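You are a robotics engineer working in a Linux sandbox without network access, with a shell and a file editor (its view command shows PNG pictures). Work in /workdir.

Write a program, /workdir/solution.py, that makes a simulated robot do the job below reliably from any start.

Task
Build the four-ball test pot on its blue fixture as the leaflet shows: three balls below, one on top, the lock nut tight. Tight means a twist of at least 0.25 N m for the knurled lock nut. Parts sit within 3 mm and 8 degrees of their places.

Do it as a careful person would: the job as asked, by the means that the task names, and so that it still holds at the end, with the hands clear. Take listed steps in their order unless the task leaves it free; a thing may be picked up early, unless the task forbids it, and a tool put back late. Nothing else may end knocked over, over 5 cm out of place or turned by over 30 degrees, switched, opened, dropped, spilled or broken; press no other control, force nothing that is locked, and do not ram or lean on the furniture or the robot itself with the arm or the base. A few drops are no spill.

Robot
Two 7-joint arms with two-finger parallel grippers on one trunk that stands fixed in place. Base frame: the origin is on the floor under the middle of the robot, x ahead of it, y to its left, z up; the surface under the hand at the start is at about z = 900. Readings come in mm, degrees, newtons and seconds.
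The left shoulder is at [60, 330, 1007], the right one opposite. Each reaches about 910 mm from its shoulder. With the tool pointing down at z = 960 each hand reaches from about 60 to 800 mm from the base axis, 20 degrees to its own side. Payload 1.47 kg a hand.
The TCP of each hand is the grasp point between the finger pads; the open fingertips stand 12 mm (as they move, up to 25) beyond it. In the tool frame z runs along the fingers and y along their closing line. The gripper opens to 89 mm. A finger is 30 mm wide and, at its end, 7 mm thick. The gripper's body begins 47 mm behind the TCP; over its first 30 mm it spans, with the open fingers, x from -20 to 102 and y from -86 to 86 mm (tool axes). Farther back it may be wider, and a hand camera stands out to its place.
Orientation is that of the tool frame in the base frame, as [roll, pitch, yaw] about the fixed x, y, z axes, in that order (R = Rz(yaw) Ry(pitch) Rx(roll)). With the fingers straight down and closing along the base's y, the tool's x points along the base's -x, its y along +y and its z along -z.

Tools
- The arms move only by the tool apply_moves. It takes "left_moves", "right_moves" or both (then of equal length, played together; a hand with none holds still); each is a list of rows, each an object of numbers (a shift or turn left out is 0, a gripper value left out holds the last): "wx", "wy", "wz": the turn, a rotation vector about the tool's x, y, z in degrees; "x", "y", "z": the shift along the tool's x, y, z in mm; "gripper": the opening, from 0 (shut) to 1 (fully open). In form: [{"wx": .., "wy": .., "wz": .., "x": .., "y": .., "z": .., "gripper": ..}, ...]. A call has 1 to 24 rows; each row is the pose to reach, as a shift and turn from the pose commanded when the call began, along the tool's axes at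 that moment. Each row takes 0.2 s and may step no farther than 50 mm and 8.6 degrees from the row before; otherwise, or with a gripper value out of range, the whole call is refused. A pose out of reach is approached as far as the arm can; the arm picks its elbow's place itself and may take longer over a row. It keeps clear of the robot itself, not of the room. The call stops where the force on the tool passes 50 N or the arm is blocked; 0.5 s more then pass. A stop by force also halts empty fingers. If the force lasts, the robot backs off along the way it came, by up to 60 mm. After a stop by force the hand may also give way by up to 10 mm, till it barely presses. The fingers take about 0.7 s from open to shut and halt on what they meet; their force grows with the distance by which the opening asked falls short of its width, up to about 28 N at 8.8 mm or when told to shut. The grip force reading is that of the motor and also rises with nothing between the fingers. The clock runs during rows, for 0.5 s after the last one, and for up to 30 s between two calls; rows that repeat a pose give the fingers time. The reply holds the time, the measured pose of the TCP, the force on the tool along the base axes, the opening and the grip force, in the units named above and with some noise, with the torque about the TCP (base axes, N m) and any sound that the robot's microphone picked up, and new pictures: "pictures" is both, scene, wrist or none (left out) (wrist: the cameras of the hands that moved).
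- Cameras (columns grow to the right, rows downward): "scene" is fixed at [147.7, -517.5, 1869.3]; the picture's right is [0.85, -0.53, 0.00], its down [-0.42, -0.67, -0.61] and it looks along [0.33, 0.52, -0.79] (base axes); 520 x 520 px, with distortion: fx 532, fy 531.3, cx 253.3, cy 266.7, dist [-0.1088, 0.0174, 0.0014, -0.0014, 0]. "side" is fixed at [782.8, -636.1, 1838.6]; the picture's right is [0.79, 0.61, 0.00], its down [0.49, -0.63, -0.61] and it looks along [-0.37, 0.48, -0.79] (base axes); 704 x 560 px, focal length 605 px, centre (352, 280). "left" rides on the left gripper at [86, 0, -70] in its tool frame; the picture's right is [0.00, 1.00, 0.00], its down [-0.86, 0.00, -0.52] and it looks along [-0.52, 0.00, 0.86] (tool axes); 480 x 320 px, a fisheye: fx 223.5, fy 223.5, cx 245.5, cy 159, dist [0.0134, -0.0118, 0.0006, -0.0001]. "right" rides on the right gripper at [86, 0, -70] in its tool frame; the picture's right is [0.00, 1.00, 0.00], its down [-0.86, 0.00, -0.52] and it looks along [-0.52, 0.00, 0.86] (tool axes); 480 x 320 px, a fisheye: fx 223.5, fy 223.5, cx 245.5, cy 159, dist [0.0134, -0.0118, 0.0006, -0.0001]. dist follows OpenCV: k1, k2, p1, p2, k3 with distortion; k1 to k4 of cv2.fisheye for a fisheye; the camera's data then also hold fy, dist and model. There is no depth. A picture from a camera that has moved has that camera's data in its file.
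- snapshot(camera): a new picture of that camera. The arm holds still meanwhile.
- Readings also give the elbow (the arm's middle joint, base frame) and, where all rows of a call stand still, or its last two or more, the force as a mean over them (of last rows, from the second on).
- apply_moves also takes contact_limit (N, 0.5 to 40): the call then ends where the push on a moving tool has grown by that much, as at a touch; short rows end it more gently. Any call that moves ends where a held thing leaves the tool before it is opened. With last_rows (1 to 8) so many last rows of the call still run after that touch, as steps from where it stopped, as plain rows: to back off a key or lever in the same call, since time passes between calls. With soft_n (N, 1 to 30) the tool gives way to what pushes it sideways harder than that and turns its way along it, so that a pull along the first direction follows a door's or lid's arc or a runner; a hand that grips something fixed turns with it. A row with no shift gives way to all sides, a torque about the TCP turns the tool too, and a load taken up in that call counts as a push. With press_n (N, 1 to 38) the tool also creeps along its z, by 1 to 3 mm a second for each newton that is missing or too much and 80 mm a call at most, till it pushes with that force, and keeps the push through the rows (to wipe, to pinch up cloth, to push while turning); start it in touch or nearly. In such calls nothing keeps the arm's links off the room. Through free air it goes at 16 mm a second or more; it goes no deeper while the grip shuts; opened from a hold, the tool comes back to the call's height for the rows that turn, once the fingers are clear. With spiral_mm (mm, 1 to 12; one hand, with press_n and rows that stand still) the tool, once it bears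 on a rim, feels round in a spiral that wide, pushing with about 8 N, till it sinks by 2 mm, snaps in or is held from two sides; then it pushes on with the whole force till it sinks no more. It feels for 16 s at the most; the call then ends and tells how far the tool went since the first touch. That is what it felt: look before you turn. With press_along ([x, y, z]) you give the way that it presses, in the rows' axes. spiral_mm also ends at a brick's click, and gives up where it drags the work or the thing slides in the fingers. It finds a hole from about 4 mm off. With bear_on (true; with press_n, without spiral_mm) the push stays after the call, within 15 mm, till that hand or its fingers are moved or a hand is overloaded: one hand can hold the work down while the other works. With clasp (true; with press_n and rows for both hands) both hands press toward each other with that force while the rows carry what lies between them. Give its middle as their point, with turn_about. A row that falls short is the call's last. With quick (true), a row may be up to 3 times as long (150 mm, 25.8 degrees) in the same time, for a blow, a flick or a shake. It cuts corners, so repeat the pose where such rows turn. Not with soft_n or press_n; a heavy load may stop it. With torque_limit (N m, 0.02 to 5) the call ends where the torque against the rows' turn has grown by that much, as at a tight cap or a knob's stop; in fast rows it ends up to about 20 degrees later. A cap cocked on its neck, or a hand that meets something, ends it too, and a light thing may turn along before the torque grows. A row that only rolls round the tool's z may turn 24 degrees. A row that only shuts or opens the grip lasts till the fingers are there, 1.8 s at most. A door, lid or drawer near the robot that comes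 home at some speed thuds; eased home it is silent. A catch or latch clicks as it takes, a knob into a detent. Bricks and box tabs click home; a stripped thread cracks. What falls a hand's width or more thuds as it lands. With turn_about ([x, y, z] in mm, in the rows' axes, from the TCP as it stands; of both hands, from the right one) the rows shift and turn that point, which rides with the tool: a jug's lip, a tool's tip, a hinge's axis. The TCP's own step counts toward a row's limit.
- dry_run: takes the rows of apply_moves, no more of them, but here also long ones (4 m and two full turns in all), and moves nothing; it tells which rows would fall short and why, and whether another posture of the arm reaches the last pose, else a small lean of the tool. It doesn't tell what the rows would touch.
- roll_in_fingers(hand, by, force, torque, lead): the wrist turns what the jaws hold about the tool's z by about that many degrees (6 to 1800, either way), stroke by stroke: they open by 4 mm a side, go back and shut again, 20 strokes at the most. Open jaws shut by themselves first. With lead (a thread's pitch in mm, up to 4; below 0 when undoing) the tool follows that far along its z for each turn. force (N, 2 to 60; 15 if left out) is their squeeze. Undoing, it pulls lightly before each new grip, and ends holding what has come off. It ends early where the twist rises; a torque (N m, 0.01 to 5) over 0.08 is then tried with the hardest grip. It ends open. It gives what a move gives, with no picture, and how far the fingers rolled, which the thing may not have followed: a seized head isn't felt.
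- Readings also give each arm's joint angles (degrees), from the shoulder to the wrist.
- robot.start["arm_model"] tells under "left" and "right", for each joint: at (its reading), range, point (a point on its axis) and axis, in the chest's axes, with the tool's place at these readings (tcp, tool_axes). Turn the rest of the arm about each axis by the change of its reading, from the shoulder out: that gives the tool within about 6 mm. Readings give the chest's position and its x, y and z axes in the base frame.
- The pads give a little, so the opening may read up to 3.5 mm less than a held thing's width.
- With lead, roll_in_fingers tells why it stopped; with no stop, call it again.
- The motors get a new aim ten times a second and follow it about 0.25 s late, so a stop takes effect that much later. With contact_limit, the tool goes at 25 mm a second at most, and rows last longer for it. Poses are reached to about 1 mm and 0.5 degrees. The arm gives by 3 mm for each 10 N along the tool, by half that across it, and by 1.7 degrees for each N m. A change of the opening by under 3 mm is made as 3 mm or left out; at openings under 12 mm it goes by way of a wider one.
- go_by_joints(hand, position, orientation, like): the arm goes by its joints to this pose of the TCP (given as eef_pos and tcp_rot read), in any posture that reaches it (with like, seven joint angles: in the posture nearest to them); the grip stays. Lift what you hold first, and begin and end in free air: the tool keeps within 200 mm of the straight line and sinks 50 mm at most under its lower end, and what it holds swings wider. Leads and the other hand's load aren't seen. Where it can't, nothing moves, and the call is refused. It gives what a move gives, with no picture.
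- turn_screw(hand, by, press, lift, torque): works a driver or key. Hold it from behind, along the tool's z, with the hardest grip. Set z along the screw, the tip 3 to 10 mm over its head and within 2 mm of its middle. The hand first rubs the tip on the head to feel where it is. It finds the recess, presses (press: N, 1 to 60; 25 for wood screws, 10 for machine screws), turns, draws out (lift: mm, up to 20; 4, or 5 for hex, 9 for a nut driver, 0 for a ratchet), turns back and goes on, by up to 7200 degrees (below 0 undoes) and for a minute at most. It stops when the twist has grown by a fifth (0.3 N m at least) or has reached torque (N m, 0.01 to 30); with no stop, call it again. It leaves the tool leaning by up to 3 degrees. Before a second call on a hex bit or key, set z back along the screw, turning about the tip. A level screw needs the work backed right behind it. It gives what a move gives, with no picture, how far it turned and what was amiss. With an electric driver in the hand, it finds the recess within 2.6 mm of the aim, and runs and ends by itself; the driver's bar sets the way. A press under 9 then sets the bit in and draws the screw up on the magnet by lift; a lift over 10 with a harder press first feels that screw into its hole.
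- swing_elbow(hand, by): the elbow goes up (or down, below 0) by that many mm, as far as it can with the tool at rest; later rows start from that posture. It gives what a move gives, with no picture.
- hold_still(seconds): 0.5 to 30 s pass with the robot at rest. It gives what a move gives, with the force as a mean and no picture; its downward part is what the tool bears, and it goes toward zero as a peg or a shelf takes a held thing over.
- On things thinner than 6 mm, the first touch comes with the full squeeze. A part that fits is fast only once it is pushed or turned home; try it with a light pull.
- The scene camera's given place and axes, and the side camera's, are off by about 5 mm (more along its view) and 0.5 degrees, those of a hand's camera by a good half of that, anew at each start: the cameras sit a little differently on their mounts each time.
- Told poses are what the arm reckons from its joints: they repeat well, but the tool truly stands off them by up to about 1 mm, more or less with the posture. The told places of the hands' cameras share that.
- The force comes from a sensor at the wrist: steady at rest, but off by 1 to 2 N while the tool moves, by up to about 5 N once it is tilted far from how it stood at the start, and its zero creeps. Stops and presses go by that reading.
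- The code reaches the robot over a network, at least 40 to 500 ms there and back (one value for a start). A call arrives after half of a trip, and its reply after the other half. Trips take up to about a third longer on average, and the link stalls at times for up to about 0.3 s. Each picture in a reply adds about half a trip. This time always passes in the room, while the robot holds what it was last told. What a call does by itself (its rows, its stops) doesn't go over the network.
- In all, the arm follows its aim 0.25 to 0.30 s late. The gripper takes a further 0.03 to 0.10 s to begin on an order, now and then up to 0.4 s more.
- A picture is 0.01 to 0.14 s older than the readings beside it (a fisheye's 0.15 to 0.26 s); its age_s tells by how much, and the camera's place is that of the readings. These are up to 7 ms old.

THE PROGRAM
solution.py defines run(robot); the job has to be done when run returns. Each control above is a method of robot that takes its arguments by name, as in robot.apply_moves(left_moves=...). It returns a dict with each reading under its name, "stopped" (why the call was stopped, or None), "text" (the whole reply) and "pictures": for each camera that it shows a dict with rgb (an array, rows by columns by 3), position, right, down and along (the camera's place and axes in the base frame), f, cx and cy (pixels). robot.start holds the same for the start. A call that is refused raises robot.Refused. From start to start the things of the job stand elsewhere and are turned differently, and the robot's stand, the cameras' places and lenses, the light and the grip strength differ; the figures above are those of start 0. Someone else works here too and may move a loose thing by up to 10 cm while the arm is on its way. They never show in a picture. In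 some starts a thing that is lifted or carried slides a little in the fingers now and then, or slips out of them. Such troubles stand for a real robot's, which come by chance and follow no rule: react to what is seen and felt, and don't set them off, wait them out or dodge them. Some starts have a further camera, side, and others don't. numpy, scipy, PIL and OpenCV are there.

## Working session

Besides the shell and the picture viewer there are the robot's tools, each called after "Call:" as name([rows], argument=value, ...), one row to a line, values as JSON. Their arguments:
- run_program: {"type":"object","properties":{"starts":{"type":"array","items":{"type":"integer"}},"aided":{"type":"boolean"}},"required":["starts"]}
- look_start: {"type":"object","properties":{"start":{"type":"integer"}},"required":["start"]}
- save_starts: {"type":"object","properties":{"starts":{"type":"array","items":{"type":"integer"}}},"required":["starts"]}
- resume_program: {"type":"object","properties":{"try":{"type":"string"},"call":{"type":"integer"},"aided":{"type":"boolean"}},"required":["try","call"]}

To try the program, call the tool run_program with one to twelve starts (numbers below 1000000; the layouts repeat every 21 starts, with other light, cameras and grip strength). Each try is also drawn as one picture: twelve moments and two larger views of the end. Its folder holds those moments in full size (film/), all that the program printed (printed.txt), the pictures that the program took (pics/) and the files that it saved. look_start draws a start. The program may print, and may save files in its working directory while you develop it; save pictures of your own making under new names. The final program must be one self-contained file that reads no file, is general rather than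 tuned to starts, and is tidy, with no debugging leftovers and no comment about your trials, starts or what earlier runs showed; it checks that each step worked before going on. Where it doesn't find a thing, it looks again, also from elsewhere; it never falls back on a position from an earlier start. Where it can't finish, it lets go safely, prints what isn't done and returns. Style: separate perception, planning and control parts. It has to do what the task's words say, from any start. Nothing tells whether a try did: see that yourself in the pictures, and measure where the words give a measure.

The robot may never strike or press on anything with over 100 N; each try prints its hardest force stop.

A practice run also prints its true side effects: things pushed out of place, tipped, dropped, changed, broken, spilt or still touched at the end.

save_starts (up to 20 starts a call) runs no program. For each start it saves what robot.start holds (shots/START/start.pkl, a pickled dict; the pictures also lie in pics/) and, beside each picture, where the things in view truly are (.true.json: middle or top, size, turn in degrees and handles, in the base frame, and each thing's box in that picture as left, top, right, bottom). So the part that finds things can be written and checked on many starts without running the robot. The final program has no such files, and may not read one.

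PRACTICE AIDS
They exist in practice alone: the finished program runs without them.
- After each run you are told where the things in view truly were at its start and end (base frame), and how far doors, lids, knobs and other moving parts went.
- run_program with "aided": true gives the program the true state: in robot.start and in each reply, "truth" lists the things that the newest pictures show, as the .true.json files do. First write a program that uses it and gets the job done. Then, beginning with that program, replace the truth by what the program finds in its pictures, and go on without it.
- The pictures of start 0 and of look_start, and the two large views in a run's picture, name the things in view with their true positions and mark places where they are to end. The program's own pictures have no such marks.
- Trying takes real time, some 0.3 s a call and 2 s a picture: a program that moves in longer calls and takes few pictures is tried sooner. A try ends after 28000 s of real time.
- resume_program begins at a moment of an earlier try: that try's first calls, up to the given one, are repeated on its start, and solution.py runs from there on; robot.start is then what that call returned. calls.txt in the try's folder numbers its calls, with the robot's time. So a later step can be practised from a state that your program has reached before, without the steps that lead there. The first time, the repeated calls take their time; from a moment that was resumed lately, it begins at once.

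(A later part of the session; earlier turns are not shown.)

```bash
cd /workdir; ls; wc -l src/*.py dev/*.py; cat src/a_catalogue.py
```

```text
__pycache__
dev
lay.py
pics
runs
shots
solution.py
src
start0
v
  161 src/a_catalogue.py
  134 src/b_camera.py
  156 src/c_search.py
  212 src/d_fit.py
  281 src/f_plan.py
   88 src/h_control.py
   29 dev/cam0.py
   61 dev/fit0.py
   25 dev/kin0.py
   22 dev/leaf0.py
   12 dev/lib.py
   18 dev/meas0.py
   13 dev/mont.py
   26 dev/rec.py
   28 dev/t_cal.py
   16 dev/t_search.py
   27 dev/x_survey.py
   75 dev/xlib.py
 1384 total
"""Builds the four-ball test pot on its blue fixture.

The file has five parts: the catalogue (shapes of the kit and of the hand), perception
(pictures to places), planning (places to hand poses), control (hand poses to robot calls)
and the job (the leaflet's steps, each one checked).  Units: mm, degrees, newtons.
"""
from copy import copy
from dataclasses import dataclass, field, replace
from functools import lru_cache
from itertools import product

import cv2
import numpy as np
from scipy import ndimage
from scipy.optimize import least_squares
from scipy.spatial.transform import Rotation

# ======================================================================================
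# Catalogue
# ======================================================================================

HANDS = ("left", "right")
TABLE_Z = 900.0
WORK_AREA = ((200.0, -620.0), (1000.0, 620.0))


@dataclass(frozen=True)
class Kind:
    """A part of the kit.  Its frame has the origin in the middle of its foot and z up."""
    name: str
    outline: tuple          # (radius, height) round its section, foot first, then outside, then bore
    faces: tuple = ()       # (colour, inner radius, outer radius, height) of faces seen from above
    rims: tuple = ()        # (radius, height) of the edges that mark it from above

    @property
    def radius(self):
        return max(r for r, _ in self.outline)

    @property
    def height(self):
        return max(z for _, z in self.outline)


BALL_R = 6.35
DISC = Kind("thrust disc", ((25, 0), (25, 8.5), (6.7, 8.5), (6.7, 0)),
            (("bronze", 9, 23, 9),), ((25, 8), (6.8, 8)))
POT = Kind("ball pot", ((27, 0), (27, 21.6), (22.5, 22), (22.5, 31.6), (18.6, 31.6), (18.6, 26), (0, 26)),
           (("plain", 0, 25, 28),), ((27, 21), (22.5, 31), (18.6, 31), (18.6, 26)))
CUP = Kind("ball cup", ((18, 0), (18, 11.5), (14, 11.5), (14, 3), (0, 3)),
           (("black", 0, 16, 8),), ((18, 8),))
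RING = Kind("clamp ring", ((22, 0), (22, 10.7), (9.5, 10.7), (14, 0)),
            (("brass", 11.5, 20, 11),), ((22, 10), (9.5, 10.5)))
NUT = Kind("lock nut", ((29, 0), (29, 25.5), (14.5, 26), (14.5, 35.5), (10.6, 35.5), (10.6, 20), (23, 20), (23, 0)),
           (("plain", 17, 27, 26), ("shade", 0, 8, 32)), ((29, 25), (14.5, 35), (10.6, 35)))
COLLAR = Kind("splash collar", ((27, 0), (27, 11.6), (15, 11.6), (15, 0)),
              (("green", 17, 25, 12),), ((27, 11), (15, 11)))
CHUCK = Kind("ball chuck", ((10, 0), (10, 33.6), (6, 34), (6, 45.7), (0, 45.7)),
             (("black", 0, 7, 8), ("black", 0, 7, 20)), ((10, 33), (6, 45.5)))
BALL = Kind("test ball", ((BALL_R, 0), (BALL_R, 2 * BALL_R), (0, 2 * BALL_R)))
TURNED_PARTS = (COLLAR, DISC, RING, CUP, CHUCK, NUT, POT)

HANDLE_R, HANDLE_Z, HANDLE_END = 4.0, 13.0, 92.0

# The fixture's frame has its origin on the table under the pin and x toward the two posts.
PLATE = (-47.3, 99.4, -44.4, 44.4)
PLATE_H = 11.6
LABEL = (22.8, 73.6, -38.15, -25.55)
SCREWS, SCREW_R, SCREW_H = tuple(product((-38.55, 90.1), (-35.2, 35.2))), 4.45, 1.4
PIN_R, PIN_H = 6.05, 14.5
POSTS, POSTS_H = (73.0, 89.0, -15.0, 15.0), 46.0
BOARD, BOARD_PLATE_H = (-75.0, 75.0, -22.0, 22.0), 9.0
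BOARD_SEATS, BOARD_H = (-61.0, 61.0, -7.0, 7.0), 16.0

# The leaflet's frame has its origin in the middle of its lower edge and y away from the reader.
LEAFLET_WIDTH, LEAFLET_LENGTH, LEAFLET_FOOT, LEAFLET_LEAN = 420.0, 304.0, 193.0, 30.0
LEAFLET_MARKS = (("green", -150, 52, 12), ("green", 38, 70, 8), ("green", 135, 43, 13), ("warm", -50, 140, 10),
                 ("blue", 58, 26, 10), ("blue", 175, 57, 8), ("blue", 115, 25, 7), ("blue", -165, 230, 12),
                 ("paper", -100, 50, 12), ("paper", -5, 45, 8), ("paper", 80, 68, 10), ("paper", -185, 60, 10))

CAMERA_AT = np.array([86.0, 0.0, -70.0])    # in the tool frame
CAMERA_LEAN = 31.1
FULL_GAP = 89.0
FINGER_HALF_WIDTH = 15.0


def fingertip(gap):
    """How far the fingertips stand beyond the TCP: they swing on links 55 mm long."""
    return float(np.sqrt(55.0 ** 2 - ((gap - 18.0) / 2) ** 2) - 30.0)


def hand_boxes(gap):
    """The hand as boxes (x0, x1, y0, y1, z0, z1) in the tool frame; the fingers come first."""
    tip, inner = fingertip(gap), gap / 2
    finger = ((-15, 15, inner, inner + 7.5, tip - 16, tip), (-16, 16, inner, inner + 12, tip - 50, tip - 16),
              (-10, 10, inner, inner + 22, tip - 62, tip - 38), (-10, 10, max(inner - 20, 0), inner + 42, -75, tip - 56))
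    boxes = [box for x0, x1, y0, y1, z0, z1 in finger for box in ((x0, x1, y0, y1, z0, z1), (x0, x1, -y1, -y0, z0, z1))]
    return boxes + [(-24, 24, -52, 52, -70, -47), (-38, 38, -55, 55, -160, -70), (-64, -30, -25, 25, -115, -65),
                    (68, 104, -18, 18, -95, -55), (38, 70, -8, 8, -130, -80), (-48, 48, -48, 48, -290, -160)]


def wrap(angle):
    return (angle + 180.0) % 360.0 - 180.0


def heading(vector):
    return float(np.degrees(np.arctan2(vector[1], vector[0])))


def toward(angle):
    """Level unit vector(s) for an angle about z."""
    angle = np.radians(angle)
    return np.stack([np.cos(angle), np.sin(angle), 0 * angle], -1)


def turn_z(angle):
    return Rotation.from_euler("z", angle, degrees=True).as_matrix()


def corners(box):
    return np.array(list(product(box[0:2], box[2:4], box[4:6])), float)


@dataclass(eq=False)
class Frame:
    """A place and an orientation in the base frame."""
    at: np.ndarray
    axes: np.ndarray = field(default_factory=lambda: np.eye(3))

    @classmethod
    def level(cls, x, y, z=TABLE_Z, yaw=0.0):
        return cls(np.array([x, y, z], float), turn_z(yaw))

    @property
    def yaw(self):
        return heading(self.axes[:, 0])

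    @property
    def tilt(self):
        return float(np.degrees(np.arccos(np.clip(self.axes[2, 2], -1, 1))))

    def place(self, points):
        return np.asarray(points, float) @ self.axes.T + self.at

    def local(self, points):
        return (np.asarray(points, float) - self.at) @ self.axes

    def carry(self, inner):
        return Frame(self.place(inner.at), self.axes @ inner.axes)

    def inverse(self):
        return Frame(-self.at @ self.axes, self.axes.T)

    def shifted(self, shift):
        return Frame(self.at + np.asarray(shift, float), self.axes)

    def raised(self, height):
        return self.shifted((0, 0, height))

    def distance(self, other):
        return float(np.linalg.norm(self.at[:2] - other.at[:2]))
```

```bash
cd /workdir; cat src/b_camera.py src/c_search.py
```

```text
# ======================================================================================
# Perception: pictures
# ======================================================================================

class View:
    """One picture of a hand camera, with its geometry and its colours measured against the table's."""

    def __init__(self, picture, hand, tool, gap, mount):
        self.hand, self.tool, self.gap, self.mount = hand, tool, gap, mount
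        self.rgb = picture["rgb"].astype(np.float32)
        axes = np.array([picture["right"], picture["down"], picture["along"]]).T
        self.told = Frame(np.array(picture["position"], float), Rotation.from_matrix(axes).as_matrix())
        self.focal = np.array([picture["f"], picture.get("fy", picture["f"])])
        self.centre = np.array([picture["cx"], picture["cy"]])
        self.dist = np.array(picture["dist"], float)
        rows, cols = np.indices(self.rgb.shape[:2])
        self.pixels = np.stack([cols, rows], -1).astype(np.float32)
        self.clear = np.linalg.norm((self.pixels - self.centre) / self.focal, axis=-1) < 1.02
        self.clear[:3], self.clear[-3:], self.clear[:, :3], self.clear[:, -3:] = False, False, False, False
        self.hide_hand()
        self._measure_colours()

    @property
    def camera(self):
        """The camera's frame: the told one, put right by the mount error (shift, turn) found so far."""
        turn = Rotation.from_rotvec(self.mount[3:], degrees=True).as_matrix()
        return self.told.carry(Frame(self.mount[:3], turn))

    def remounted(self, mount):
        """This view as it would be with another mount error; None leaves it as it is."""
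        if mount is None:
            return self
        view = copy(self)
        view.mount = mount
        return view

    def _stretch(self, angle):
        square, k = angle * angle, self.dist
        return 1 + square * (k[0] + square * (k[1] + square * (k[2] + square * k[3])))

    def project(self, points):
        local = self.camera.local(points)
        off_axis = np.hypot(local[..., 0], local[..., 1]) + 1e-9
        angle = np.minimum(np.arctan2(off_axis, local[..., 2]), 1.5)
        return self.centre + self.focal * local[..., :2] * (angle * self._stretch(angle) / off_axis)[..., None]

    def rays(self, pixels):
        flat = (np.asarray(pixels, float) - self.centre) / self.focal
        angle = bent = np.linalg.norm(flat, axis=-1) + 1e-9
        for _ in range(4):
            angle = bent / self._stretch(angle)
        local = np.concatenate([flat * (np.sin(angle) / bent)[..., None], np.cos(angle)[..., None]], -1)
        return local @ self.camera.axes.T

    def on_level(self, pixels, z):
        """Where the rays through these pixels meet the level z."""
        rays, eye = self.rays(pixels), self.camera.at
        return eye + rays * ((z - eye[2]) / np.minimum(rays[..., 2], -1e-3))[..., None]

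    def scale(self, points):
        """Pixels per mm at these points."""
        return self.focal[0] / np.linalg.norm(points - self.camera.at, axis=-1)

    @staticmethod
    def sample(image, pixels):
        """Bilinear samples of an image at pixels of any array shape; zero outside."""
        shape = pixels.shape[:-1]
        flat = pixels.reshape(-1, 2).astype(np.float32)
        padded = np.concatenate([flat, np.zeros((1024 - len(flat) % 1024, 2), np.float32)]).reshape(-1, 1024, 2)
        values = cv2.remap(image.astype(np.float32, copy=False), padded, None, cv2.INTER_LINEAR)
        return values.reshape(-1, *image.shape[2:])[:len(flat)].reshape(shape + image.shape[2:])

    def sees(self, points):
        return self.sample(self.clear, self.project(points)) > 0.99

    def hide(self, points, margin=2):
        """Masks out what the convex body with these corners covers."""
        share = np.linspace(0, 1, 12)[:, None, None, None]
        skin = (points[None, :, None] * share + points[None, None] * (1 - share)).reshape(-1, 3)
        rays = self.camera.local(skin)
        skin = skin[rays[:, 2] > 0.2 * np.linalg.norm(rays, axis=1)]
        if len(skin) > 2:
            cover = np.zeros(self.clear.shape, np.uint8)
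            cv2.fillConvexPoly(cover, cv2.convexHull(np.round(self.project(skin)).astype(np.int32)), 1)
            self.clear &= cv2.dilate(cover, np.ones((2 * margin + 1,) * 2, np.uint8)) == 0

    def hide_hand(self):
        for box in hand_boxes(self.gap)[:8]:
            self.hide(self.tool.place(corners(box)), 2 if self.mount.any() else 8)
        self.clear[-22:] = False

    def _measure_colours(self):
        logs = np.log(cv2.GaussianBlur(self.rgb, (0, 0), 0.7) + 8)
        light = logs.mean(-1)
        table = self.clear & (light > np.percentile(light[self.clear], 40))
        logs -= np.median(logs[table], axis=0)
        red, green, blue = np.moveaxis(logs, -1, 0)
        self.light = logs.mean(-1)
        self.warmth, self.greenness = red - blue, green - (red + blue) / 2
        self.exposure = float(np.median(self.rgb[table]))
        self.edge_field = edge_field(self.rgb, 0.025 * self.exposure, 1)

    def colour(self, name):
        """How much each pixel, from 0 to 1, has this colour."""
        light, warmth, greenness = self.light, self.warmth, self.greenness
        neutral = lambda: ramp(np.abs(warmth), 0.3, 0.15) * ramp(np.abs(greenness), 0.15, 0.07)
        return {
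            "green": lambda: ramp(greenness - 0.35 * np.maximum(warmth, 0), 0.1, 0.3),
            "warm": lambda: ramp(warmth, 0.25, 0.6),
            "bronze": lambda: ramp(warmth, 0.25, 0.6) * (0.5 + 0.5 * ramp(greenness - 0.22 * warmth, 0.04, -0.04)),
            "brass": lambda: ramp(warmth, 0.25, 0.6) * (0.5 + 0.5 * ramp(greenness - 0.22 * warmth, -0.04, 0.04)),
            "blue": lambda: ramp(warmth, -0.2, -0.36) * ramp(greenness, 0.2, 0.1),
            "slate": lambda: ramp(light, -0.3, -0.6) * ramp(warmth, -0.08, -0.16) * ramp(warmth, -0.42, -0.3),
            "black": lambda: ramp(light, -0.8, -1.25) * ramp(np.abs(warmth), 0.35, 0.22),
            "shade": lambda: ramp(light, -0.6, -1.1),
            "plain": lambda: neutral() * ramp(light, -1.3, -0.95),
            "paper": lambda: neutral() * ramp(light, -0.8, -0.5),
        }[name]()


def edge_field(image, floor, thinning):
    """Edges as doubled-angle vectors (x is the column), of length near 1 on any crest steeper than floor."""
    image = cv2.GaussianBlur(image, (0, 0), 0.7)
    along_x, along_y = (cv2.Sobel(image, -1, *order, scale=1 / 8) for order in ((1, 0), (0, 1)))
    xx, yy, xy = (cv2.transform(a * b, np.full((1, 3), 1 / 3))
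                  for a, b in ((along_x, along_x), (along_y, along_y), (along_x, along_y)))
    crest = cv2.dilate(xx + yy, np.ones((2 * thinning + 1,) * 2, np.uint8)) + floor ** 2
    return np.dstack([xx - yy, 2 * xy]) / crest[..., None]


def ramp(values, zero, one):
    return np.clip((values - zero) / (one - zero), 0, 1)


# ======================================================================================
# Perception: searching the table
# ======================================================================================

class Chart:
    """A level grid on which several views vote; only what stands at the asked height adds up."""

    def __init__(self, views, low, high, step):
        self.views, self.low, self.step = views, np.array(low, float), step
        self.shape = tuple(int(np.ceil((b - a) / step / 4)) * 4 for a, b in zip(low, high))
        self._levels, self._maps = {}, {}

    @classmethod
    def around(cls, views, at, reach, step=0.8):
        return cls(views, np.array(at[:2]) - reach, np.array(at[:2]) + reach, step)

    def xy(self, index):
        return self.low + np.asarray(index, float) * self.step

    def _level(self, z):
        """For each view: its pixel under each cell, and how much its vote counts there."""
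        if z not in self._levels:
            rough = np.moveaxis(np.indices((self.shape[0] // 4 + 2, self.shape[1] // 4 + 2)), 0, -1) * 4 - 2.5
            points = np.dstack([self.xy(rough), np.full(rough.shape[:2], z)])
            grow = lambda a: cv2.resize(a.astype(np.float32), None, fx=4, fy=4)[4:-4, 4:-4]
            layers = []
            for view in self.views:
                pixels, scale = grow(view.project(points)), view.scale(points)
                steep = (view.camera.at[2] - z) * scale / view.focal[0]
                seen = cv2.remap(view.clear.astype(np.float32), pixels, None, cv2.INTER_LINEAR) > 0.99
                if seen.any():
                    layers.append((view, pixels, seen * grow(scale ** 2 * np.maximum(steep, 0) ** 2)))
            self._levels = {z: layers}
        return self._levels[z]

    def vote(self, name, z, measure):
        """The weighted mean over the views of measure(view, pixels)."""
        z = float(round(z))
        if (name, z) not in self._maps:
            total, weights = np.zeros(self.shape + (1,), np.float32), np.full(self.shape, 0.02, np.float32)
            for view, pixels, weight in self._level(z):
                total = total + np.atleast_3d(measure(view, pixels)) * weight[..., None]
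                weights += weight
            self._maps[name, z] = np.squeeze(total / weights[..., None])
        return self._maps[name, z]

    def colour(self, name, z):
        return self.vote(name, z, lambda view, pixels: cv2.remap(view.colour(name), pixels, None, cv2.INTER_LINEAR))

    def _edge_field(self, view, pixels):
        image = cv2.remap(view.rgb, pixels, None, cv2.INTER_LINEAR)
        return edge_field(image, 0.025 * view.exposure * self.step, int(round(1.5 / self.step)))

    def _offsets(self, reach):
        half = int(np.ceil(reach / self.step)) + 1
        return (np.indices((2 * half + 1,) * 2) - half) * self.step

    def rim(self, radius, z):
        """How much of a level circle of this size shows round each cell."""
        edges = self.vote("edges", z, self._edge_field)
        x, y = self._offsets(radius + 2)
        band = np.exp(-0.5 * ((np.hypot(x, y) - radius) / 0.7) ** 2)
        angle = 2 * np.arctan2(x, y)
        return sum(cv2.filter2D(edges[..., i], -1, band * wave / band.sum(), borderType=cv2.BORDER_CONSTANT)
                   for i, wave in enumerate((np.cos(angle), np.sin(angle))))

    def patch(self, votes, inside, reach):
        """The mean of the votes over a shape, given as inside(x, y), round each cell."""
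        kernel = inside(*self._offsets(reach)).astype(np.float32)
        return cv2.filter2D(votes, -1, kernel / kernel.sum(), borderType=cv2.BORDER_CONSTANT)

    def band(self, votes, inner, outer):
        return self.patch(votes, lambda x, y: (np.hypot(x, y) >= inner) & (np.hypot(x, y) <= outer), outer)

    def peaks(self, score, count, apart):
        """The best few places, as (score, x, y)."""
        score, found = score.copy(), []
        for _ in range(count):
            index = np.unravel_index(np.argmax(score), score.shape)
            found.append((float(score[index]), *self.xy(index)))
            cv2.circle(score, (int(index[1]), int(index[0])), int(apart / self.step), -1.0, -1)
        return found


def in_box(box, yaw, grow=0.0):
    """inside(x, y) for a rectangle (x0, x1, y0, y1) turned by yaw."""
    cos, sin, _ = toward(yaw)

    def inside(x, y):
        u, v = cos * x + sin * y, cos * y - sin * x
        return (u >= box[0] - grow) & (u <= box[1] + grow) & (v >= box[2] - grow) & (v <= box[3] + grow)
    return inside


def best_turned(chart, score_at, yaws):
    """The best (score, frame) of score_at(yaw), a map over the chart."""
    score, x, y, yaw = max((*chart.peaks(score_at(yaw), 1, 1)[0], yaw) for yaw in yaws)
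    return score, Frame.level(x, y, TABLE_Z, yaw)


def search_slab(chart, box, colour, z, mark=None):
    """A flat slab of one colour; mark is a light patch on it that tells its ends apart."""
    votes, paper, reach = chart.colour(colour, z), chart.colour("paper", z), np.abs(box).max() + 30

    def score_at(yaw):
        slab, margin = in_box(box, yaw), in_box(box, yaw, 10)
        score = chart.patch(votes, slab, reach) - chart.patch(votes, lambda x, y: margin(x, y) & ~slab(x, y), reach)
        return score * (0.6 + 0.4 * chart.patch(paper, in_box(mark, yaw), reach)) if mark else score

    _, rough = best_turned(chart, score_at, np.arange(-180, 180 if mark else 0, 12))
    return best_turned(chart, score_at, rough.yaw + np.arange(-8, 9, 2))


def search_fixture(views):
    return search_slab(Chart(views, *WORK_AREA, 3.0), PLATE, "blue", TABLE_Z + PLATE_H, LABEL)


def search_board(views):
    return search_slab(Chart(views, *WORK_AREA, 3.0), BOARD, "slate", TABLE_Z + 10)


def leaflet_point(across, up):
    lean = np.radians(LEAFLET_LEAN)
    return np.array([across, up * np.sin(lean), up * np.cos(lean)])


def leaflet_corners():
    ends = (-LEAFLET_WIDTH / 2, LEAFLET_WIDTH / 2)
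    return np.array([point for u in ends
                     for point in (leaflet_point(u, 0), leaflet_point(u, LEAFLET_LENGTH), (u, LEAFLET_FOOT, 0))])


def search_leaflet(views):
    """The stand with the leaflet, by the coloured drawings on its lower rows."""
    chart, marks = Chart(views, (400, -700), (1200, 700), 3.0), []
    for colour, across, up, radius in LEAFLET_MARKS:
        point = leaflet_point(across, up)
        votes = chart.band(chart.colour(colour, TABLE_Z + point[2]), 0, radius)
        marks.append((votes * (0.3 if colour == "paper" else 1), point))

    def score_at(yaw):
        moved = (ndimage.shift(votes, -np.round(turn_z(yaw) @ point / chart.step)[:2], order=0) for votes, point in marks)
        return sum(np.sqrt(np.maximum(votes, 0)) for votes in moved) / len(marks)

    _, rough = best_turned(chart, score_at, np.arange(-150, -29, 5))
    return best_turned(chart, score_at, rough.yaw + np.arange(-4, 5))


def part_votes(chart, kind, base):
    """How well an upright part with its foot at the height base fits each cell."""
    rims = np.mean([np.maximum(chart.rim(r, base + z), 0) for r, z in kind.rims], axis=0)
    colours = np.mean([chart.band(chart.colour(colour, base + z), inner, outer)
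                       for colour, inner, outer, z in kind.faces], axis=0)
    return rims * colours
```

```bash
cd /workdir; cat src/d_fit.py
```

```text
# ======================================================================================
# Perception: fitting shapes to edges
# ======================================================================================

@dataclass
class Edges:
    """Points on a shape's visible edges with their directions; sign is +1 where the left is lighter."""
    points: np.ndarray
    tangents: np.ndarray
    signs: np.ndarray

    @classmethod
    def circle(cls, centre, radius, count, sign=0):
        angles = np.arange(count) * 360 / count
        return cls(np.array(centre, float) + radius * toward(angles), toward(angles + 90), np.full(count, sign))

    @classmethod
    def line(cls, start, end, count, sign=0):
        start, span = np.array(start, float), np.subtract(end, start)
        points = start + np.linspace(0.1, 0.9, count)[:, None] * span
        return cls(points, np.tile(span / np.linalg.norm(span), (count, 1)), np.full(count, sign))

    @classmethod
    def join(cls, parts):
        return cls(*(np.concatenate([getattr(part, name) for part in parts]) for name in ("points", "tangents", "signs")))

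    def only(self, keep):
        return Edges(self.points[keep], self.tangents[keep], self.signs[keep])


def in_solid(kind, points):
    """Which points, in the part's frame, lie inside its material."""
    radius, height = np.hypot(points[..., 0], points[..., 1]), points[..., 2]
    if kind is BALL:
        return np.hypot(radius, height - BALL_R) < BALL_R
    outline = list(kind.outline) + ([(0, 0)] if kind.outline[-1][0] == 0 else [])
    inside = np.zeros(radius.shape, bool)
    for (r0, z0), (r1, z1) in zip(outline, outline[1:] + outline[:1]):
        if z0 != z1:
            inside ^= ((z0 > height) != (z1 > height)) & (radius < r0 + (height - z0) * (r1 - r0) / (z1 - z0))
    return inside


def sight_lines(points, eye):
    rays = eye - points
    steps = np.geomspace(1.0, 90.0, 36)[:, None]
    return points[:, None] + steps * (rays / np.linalg.norm(rays, axis=1, keepdims=True))[:, None]


def ball_edges(eye):
    centre = np.array([0, 0, BALL_R])
    sight = (eye - centre) / np.linalg.norm(eye - centre)
    first = np.cross(sight, (0.6, 0.8, 0))
    first /= np.linalg.norm(first)
    basis, flat = np.array([first, np.cross(sight, first), sight]), Edges.circle((0, 0, 0), BALL_R, 40)
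    return Edges(centre + flat.points @ basis, flat.tangents @ basis, flat.signs)


def part_edges(kind, eye):
    """The edges of a part that show to an eye at this place in the part's frame."""
    if kind is BALL:
        return ball_edges(eye)
    parts = [Edges.circle((0, 0, z), r, int(24 + 2 * r)) for r, z in kind.outline if r > 0]
    for (r0, z0), (r1, z1) in zip(kind.outline, kind.outline[1:]):
        if r0 == r1 and z1 > z0 and np.hypot(*eye[:2]) > r0 + 0.15 * abs(eye[2]):
            for side in (-1, 1):
                foot = r0 * toward(heading(eye) + side * np.degrees(np.arccos(r0 / np.hypot(*eye[:2]))))
                parts.append(Edges.line(foot + (0, 0, z0), foot + (0, 0, z1), int((z1 - z0) / 2)))
    edges = Edges.join(parts)
    edges = edges.only(~in_solid(kind, sight_lines(edges.points, eye)).any(1))
    if kind is POT:
        across = np.cross((1, 0, 0), eye - (60, 0, HANDLE_Z))
        across *= HANDLE_R / np.linalg.norm(across)
        handle = Edges.join([Edges.line((30, 0, HANDLE_Z) + side, (HANDLE_END, 0, HANDLE_Z) + side, 28)
                             for side in (across, -across)])
        edges = Edges.join([edges, handle.only(~in_solid(kind, sight_lines(handle.points, eye)).any(1))])
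    return edges


def fixture_edges(eye):
    def round_box(box):
        ring = [(box[0], box[2]), (box[1], box[2]), (box[1], box[3]), (box[0], box[3])]
        return zip(ring, ring[1:] + ring[:1])

    facing = (eye[1] < PLATE[2], eye[0] > PLATE[1], eye[1] > PLATE[3], eye[0] < PLATE[0])
    parts = [Edges.line((*a, z), (*b, z), 24, -1) for (a, b), z in zip(round_box(PLATE), np.where(facing, 0, PLATE_H))]
    parts += [Edges.line((*a, PLATE_H), (*b, PLATE_H), count, 1) for (a, b), count in zip(round_box(LABEL), (20, 8) * 2)]
    parts += [Edges.circle((*screw, PLATE_H + SCREW_H), SCREW_R, 12, 1) for screw in SCREWS]
    return Edges.join(parts + [Edges.circle((0, 0, PLATE_H + PIN_H), PIN_R, 20, 1)])


def visible_edges(view, shape, frame, hiders=()):
    """The shape's edges that are in the picture and not behind a hider, a (kind, frame)."""
    eye = view.camera.at
    edges = fixture_edges(frame.local(eye)) if shape is PLATE else part_edges(shape, frame.local(eye))
    edges = edges.only(view.sees(frame.place(edges.points)))
    for kind, place in hiders:
        edges = edges.only(~in_solid(kind, place.local(sight_lines(frame.place(edges.points), eye))).any(1))
    return edges


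def in_picture(view, edges, frame):
    """Pixels of the edge points, and unit normals there that point to their left."""
    pixels = view.project(frame.place(edges.points))
    along = view.project(frame.place(edges.points + 0.2 * edges.tangents)) - pixels
    along /= np.linalg.norm(along, axis=-1, keepdims=True) + 1e-9
    return pixels, np.stack([along[..., 1], -along[..., 0]], -1)


def edge_support(view, edges, frame, shifts=np.zeros((1, 3))):
    """For each shift of the frame: the summed evidence, up to 1 a point, of edges in the right direction."""
    _, normals = in_picture(view, edges, frame)
    doubled = np.stack([normals[:, 0] ** 2 - normals[:, 1] ** 2, 2 * normals[:, 0] * normals[:, 1]], -1)
    found = view.sample(view.edge_field, view.project(frame.place(edges.points) + shifts[:, None]))
    return np.maximum((found * doubled).sum(-1), 0).sum(-1)


def support(views, shape, frame, shifts=np.zeros((1, 3)), hiders=()):
    """The share, from 0 to 1, of the shape's edges that the views bear out; near views count more."""
    total, count = np.zeros(len(shifts)), 4.0
    for view in views:
        edges, weight = visible_edges(view, shape, frame, hiders), view.scale(frame.at) ** 2
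        if len(edges.points):
            total += weight * edge_support(view, edges, frame, shifts)
            count += weight * len(edges.points)
    return total / count


def level_shifts(reach, step):
    steps = np.arange(-round(reach / step), round(reach / step) + 1) * step
    return np.array([(x, y, 0) for x in steps for y in steps if np.hypot(x, y) <= reach + 1e-6])


def match_edges(view, edges, frame, window):
    """Pairs each edge point with the steepest step across it, within window pixels."""
    pixels, normals = in_picture(view, edges, frame)
    offsets = np.arange(-window - 1, window + 1.01, 0.25)
    across = pixels[:, None] + offsets[:, None] * normals[:, None]
    sideways = 0.7 * normals[:, None, ::-1] * (1, -1)
    profile = sum(view.sample(view.rgb, across + side * sideways) for side in (-1, 0, 1)) / 3
    slope = (profile[:, 6:] - profile[:, :-6]) / 1.5
    signs = edges.signs[:, None]
    slope = np.where(signs == 0, np.sqrt((slope ** 2).mean(-1)), signs * slope.mean(-1))
    best, each = np.clip(slope.argmax(1), 1, slope.shape[1] - 2), np.arange(len(pixels))
    before, peak, after = (slope[each, best + k] for k in (-1, 0, 1))
    offset = offsets[best + 3] + 0.25 * np.clip(0.5 * (before - after) / (before - 2 * peak + after - 1e-9), -1, 1)
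    good = (peak > 0.025 * view.exposure) & (peak >= before) & (peak >= after)
    return edges.points[good], (pixels + offset[:, None] * normals)[good], normals[good]


def align(views, shape, frame_of, start, slack, windows, hiders=(), mount_of=lambda values: None):
    """Adjusts values, each free by about its slack, till the shape at frame_of(values) lies on the edges."""
    start = values = np.array(start, float)
    for window in windows:
        frame, matches = frame_of(values), []
        for view in views:
            view = view.remounted(mount_of(values))
            edges = visible_edges(view, shape, frame, hiders)
            if len(edges.points):
                matches.append((view, *match_edges(view, edges, frame, window)))

        def misses(trial):
            place, mount = frame_of(trial), mount_of(trial)
            off = np.concatenate([((view.remounted(mount).project(place.place(points)) - pixels) * normals).sum(1)
                                  for view, points, pixels, normals in matches] + [[]])
            soft = max(0.5, window / 5)
            return np.concatenate([soft * np.sign(off) * np.sqrt(np.log1p((off / soft) ** 2)), 0.5 * (trial - start) / slack])

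        values = least_squares(misses, values, max_nfev=12).x
    return values


def views_of(views, at, count):
    """The views that show this place best."""
    around = np.asarray(at) + 12 * toward(np.arange(0, 360, 45))
    merit = [view.sees(around).mean() ** 2 * view.scale(np.asarray(at)) for view in views]
    return [views[i] for i in np.argsort(merit)[::-1][:count] if merit[i] > 0.1]


def handle_yaw(views, frame):
    """Which way the pot's handle points."""
    yaws, total = np.arange(0.0, 360.0, 2.0), 0
    for view in views:
        each = [Frame(frame.at, turn_z(yaw)) for yaw in yaws]
        across = [np.cross((1, 0, 0), place.local(view.camera.at) - (60, 0, HANDLE_Z)) for place in each]
        scores = []
        for place, side in zip(each, across):
            side = side * HANDLE_R / np.linalg.norm(side)
            edges = Edges.join([Edges.line((32, 0, HANDLE_Z) + s, (HANDLE_END, 0, HANDLE_Z) + s, 16) for s in (side, -side)])
            scores.append(edge_support(view, edges, place)[0])
        total = total + np.array(scores) * view.scale(frame.at) ** 2
    return float(yaws[np.argmax(ndimage.gaussian_filter1d(total, 1.0, mode="wrap"))])


def fit_upright(views, kind, guess, reach, hiders=()):
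    """The frame of an upright part within reach of the guess, and how well the views bear it out."""
    shifts = level_shifts(reach, 0.8)
    frame = guess.shifted(shifts[np.argmax(support(views, kind, guess, shifts, hiders))])
    yaw = handle_yaw(views, frame) if kind is POT else 0.0
    frame_of = lambda v: Frame.level(v[0], v[1], guess.at[2], v[2])
    frame = frame_of(align(views, kind, frame_of, (*frame.at[:2], yaw), np.array([2, 2, 5]), (2.0, 1.5), hiders))
    return frame, float(support(views, kind, frame, hiders=hiders)[0])


def calibrate(views, fixture):
    """One hand's mount error, and the fixture's frame as that arm reckons, from its views of the fixture."""
    frame_of = lambda v: Frame.level(*v[6:])
    start, slack = (*np.zeros(6), *fixture.at, fixture.yaw), np.array([3, 3, 3, 0.3, 0.3, 0.3, 10, 10, 0.3, 5]) / 8
    values = align(views, PLATE, frame_of, start, slack, (10, 7, 5, 3, 2, 1.5), mount_of=lambda v: v[:6])
    return values[:6], frame_of(values)
```

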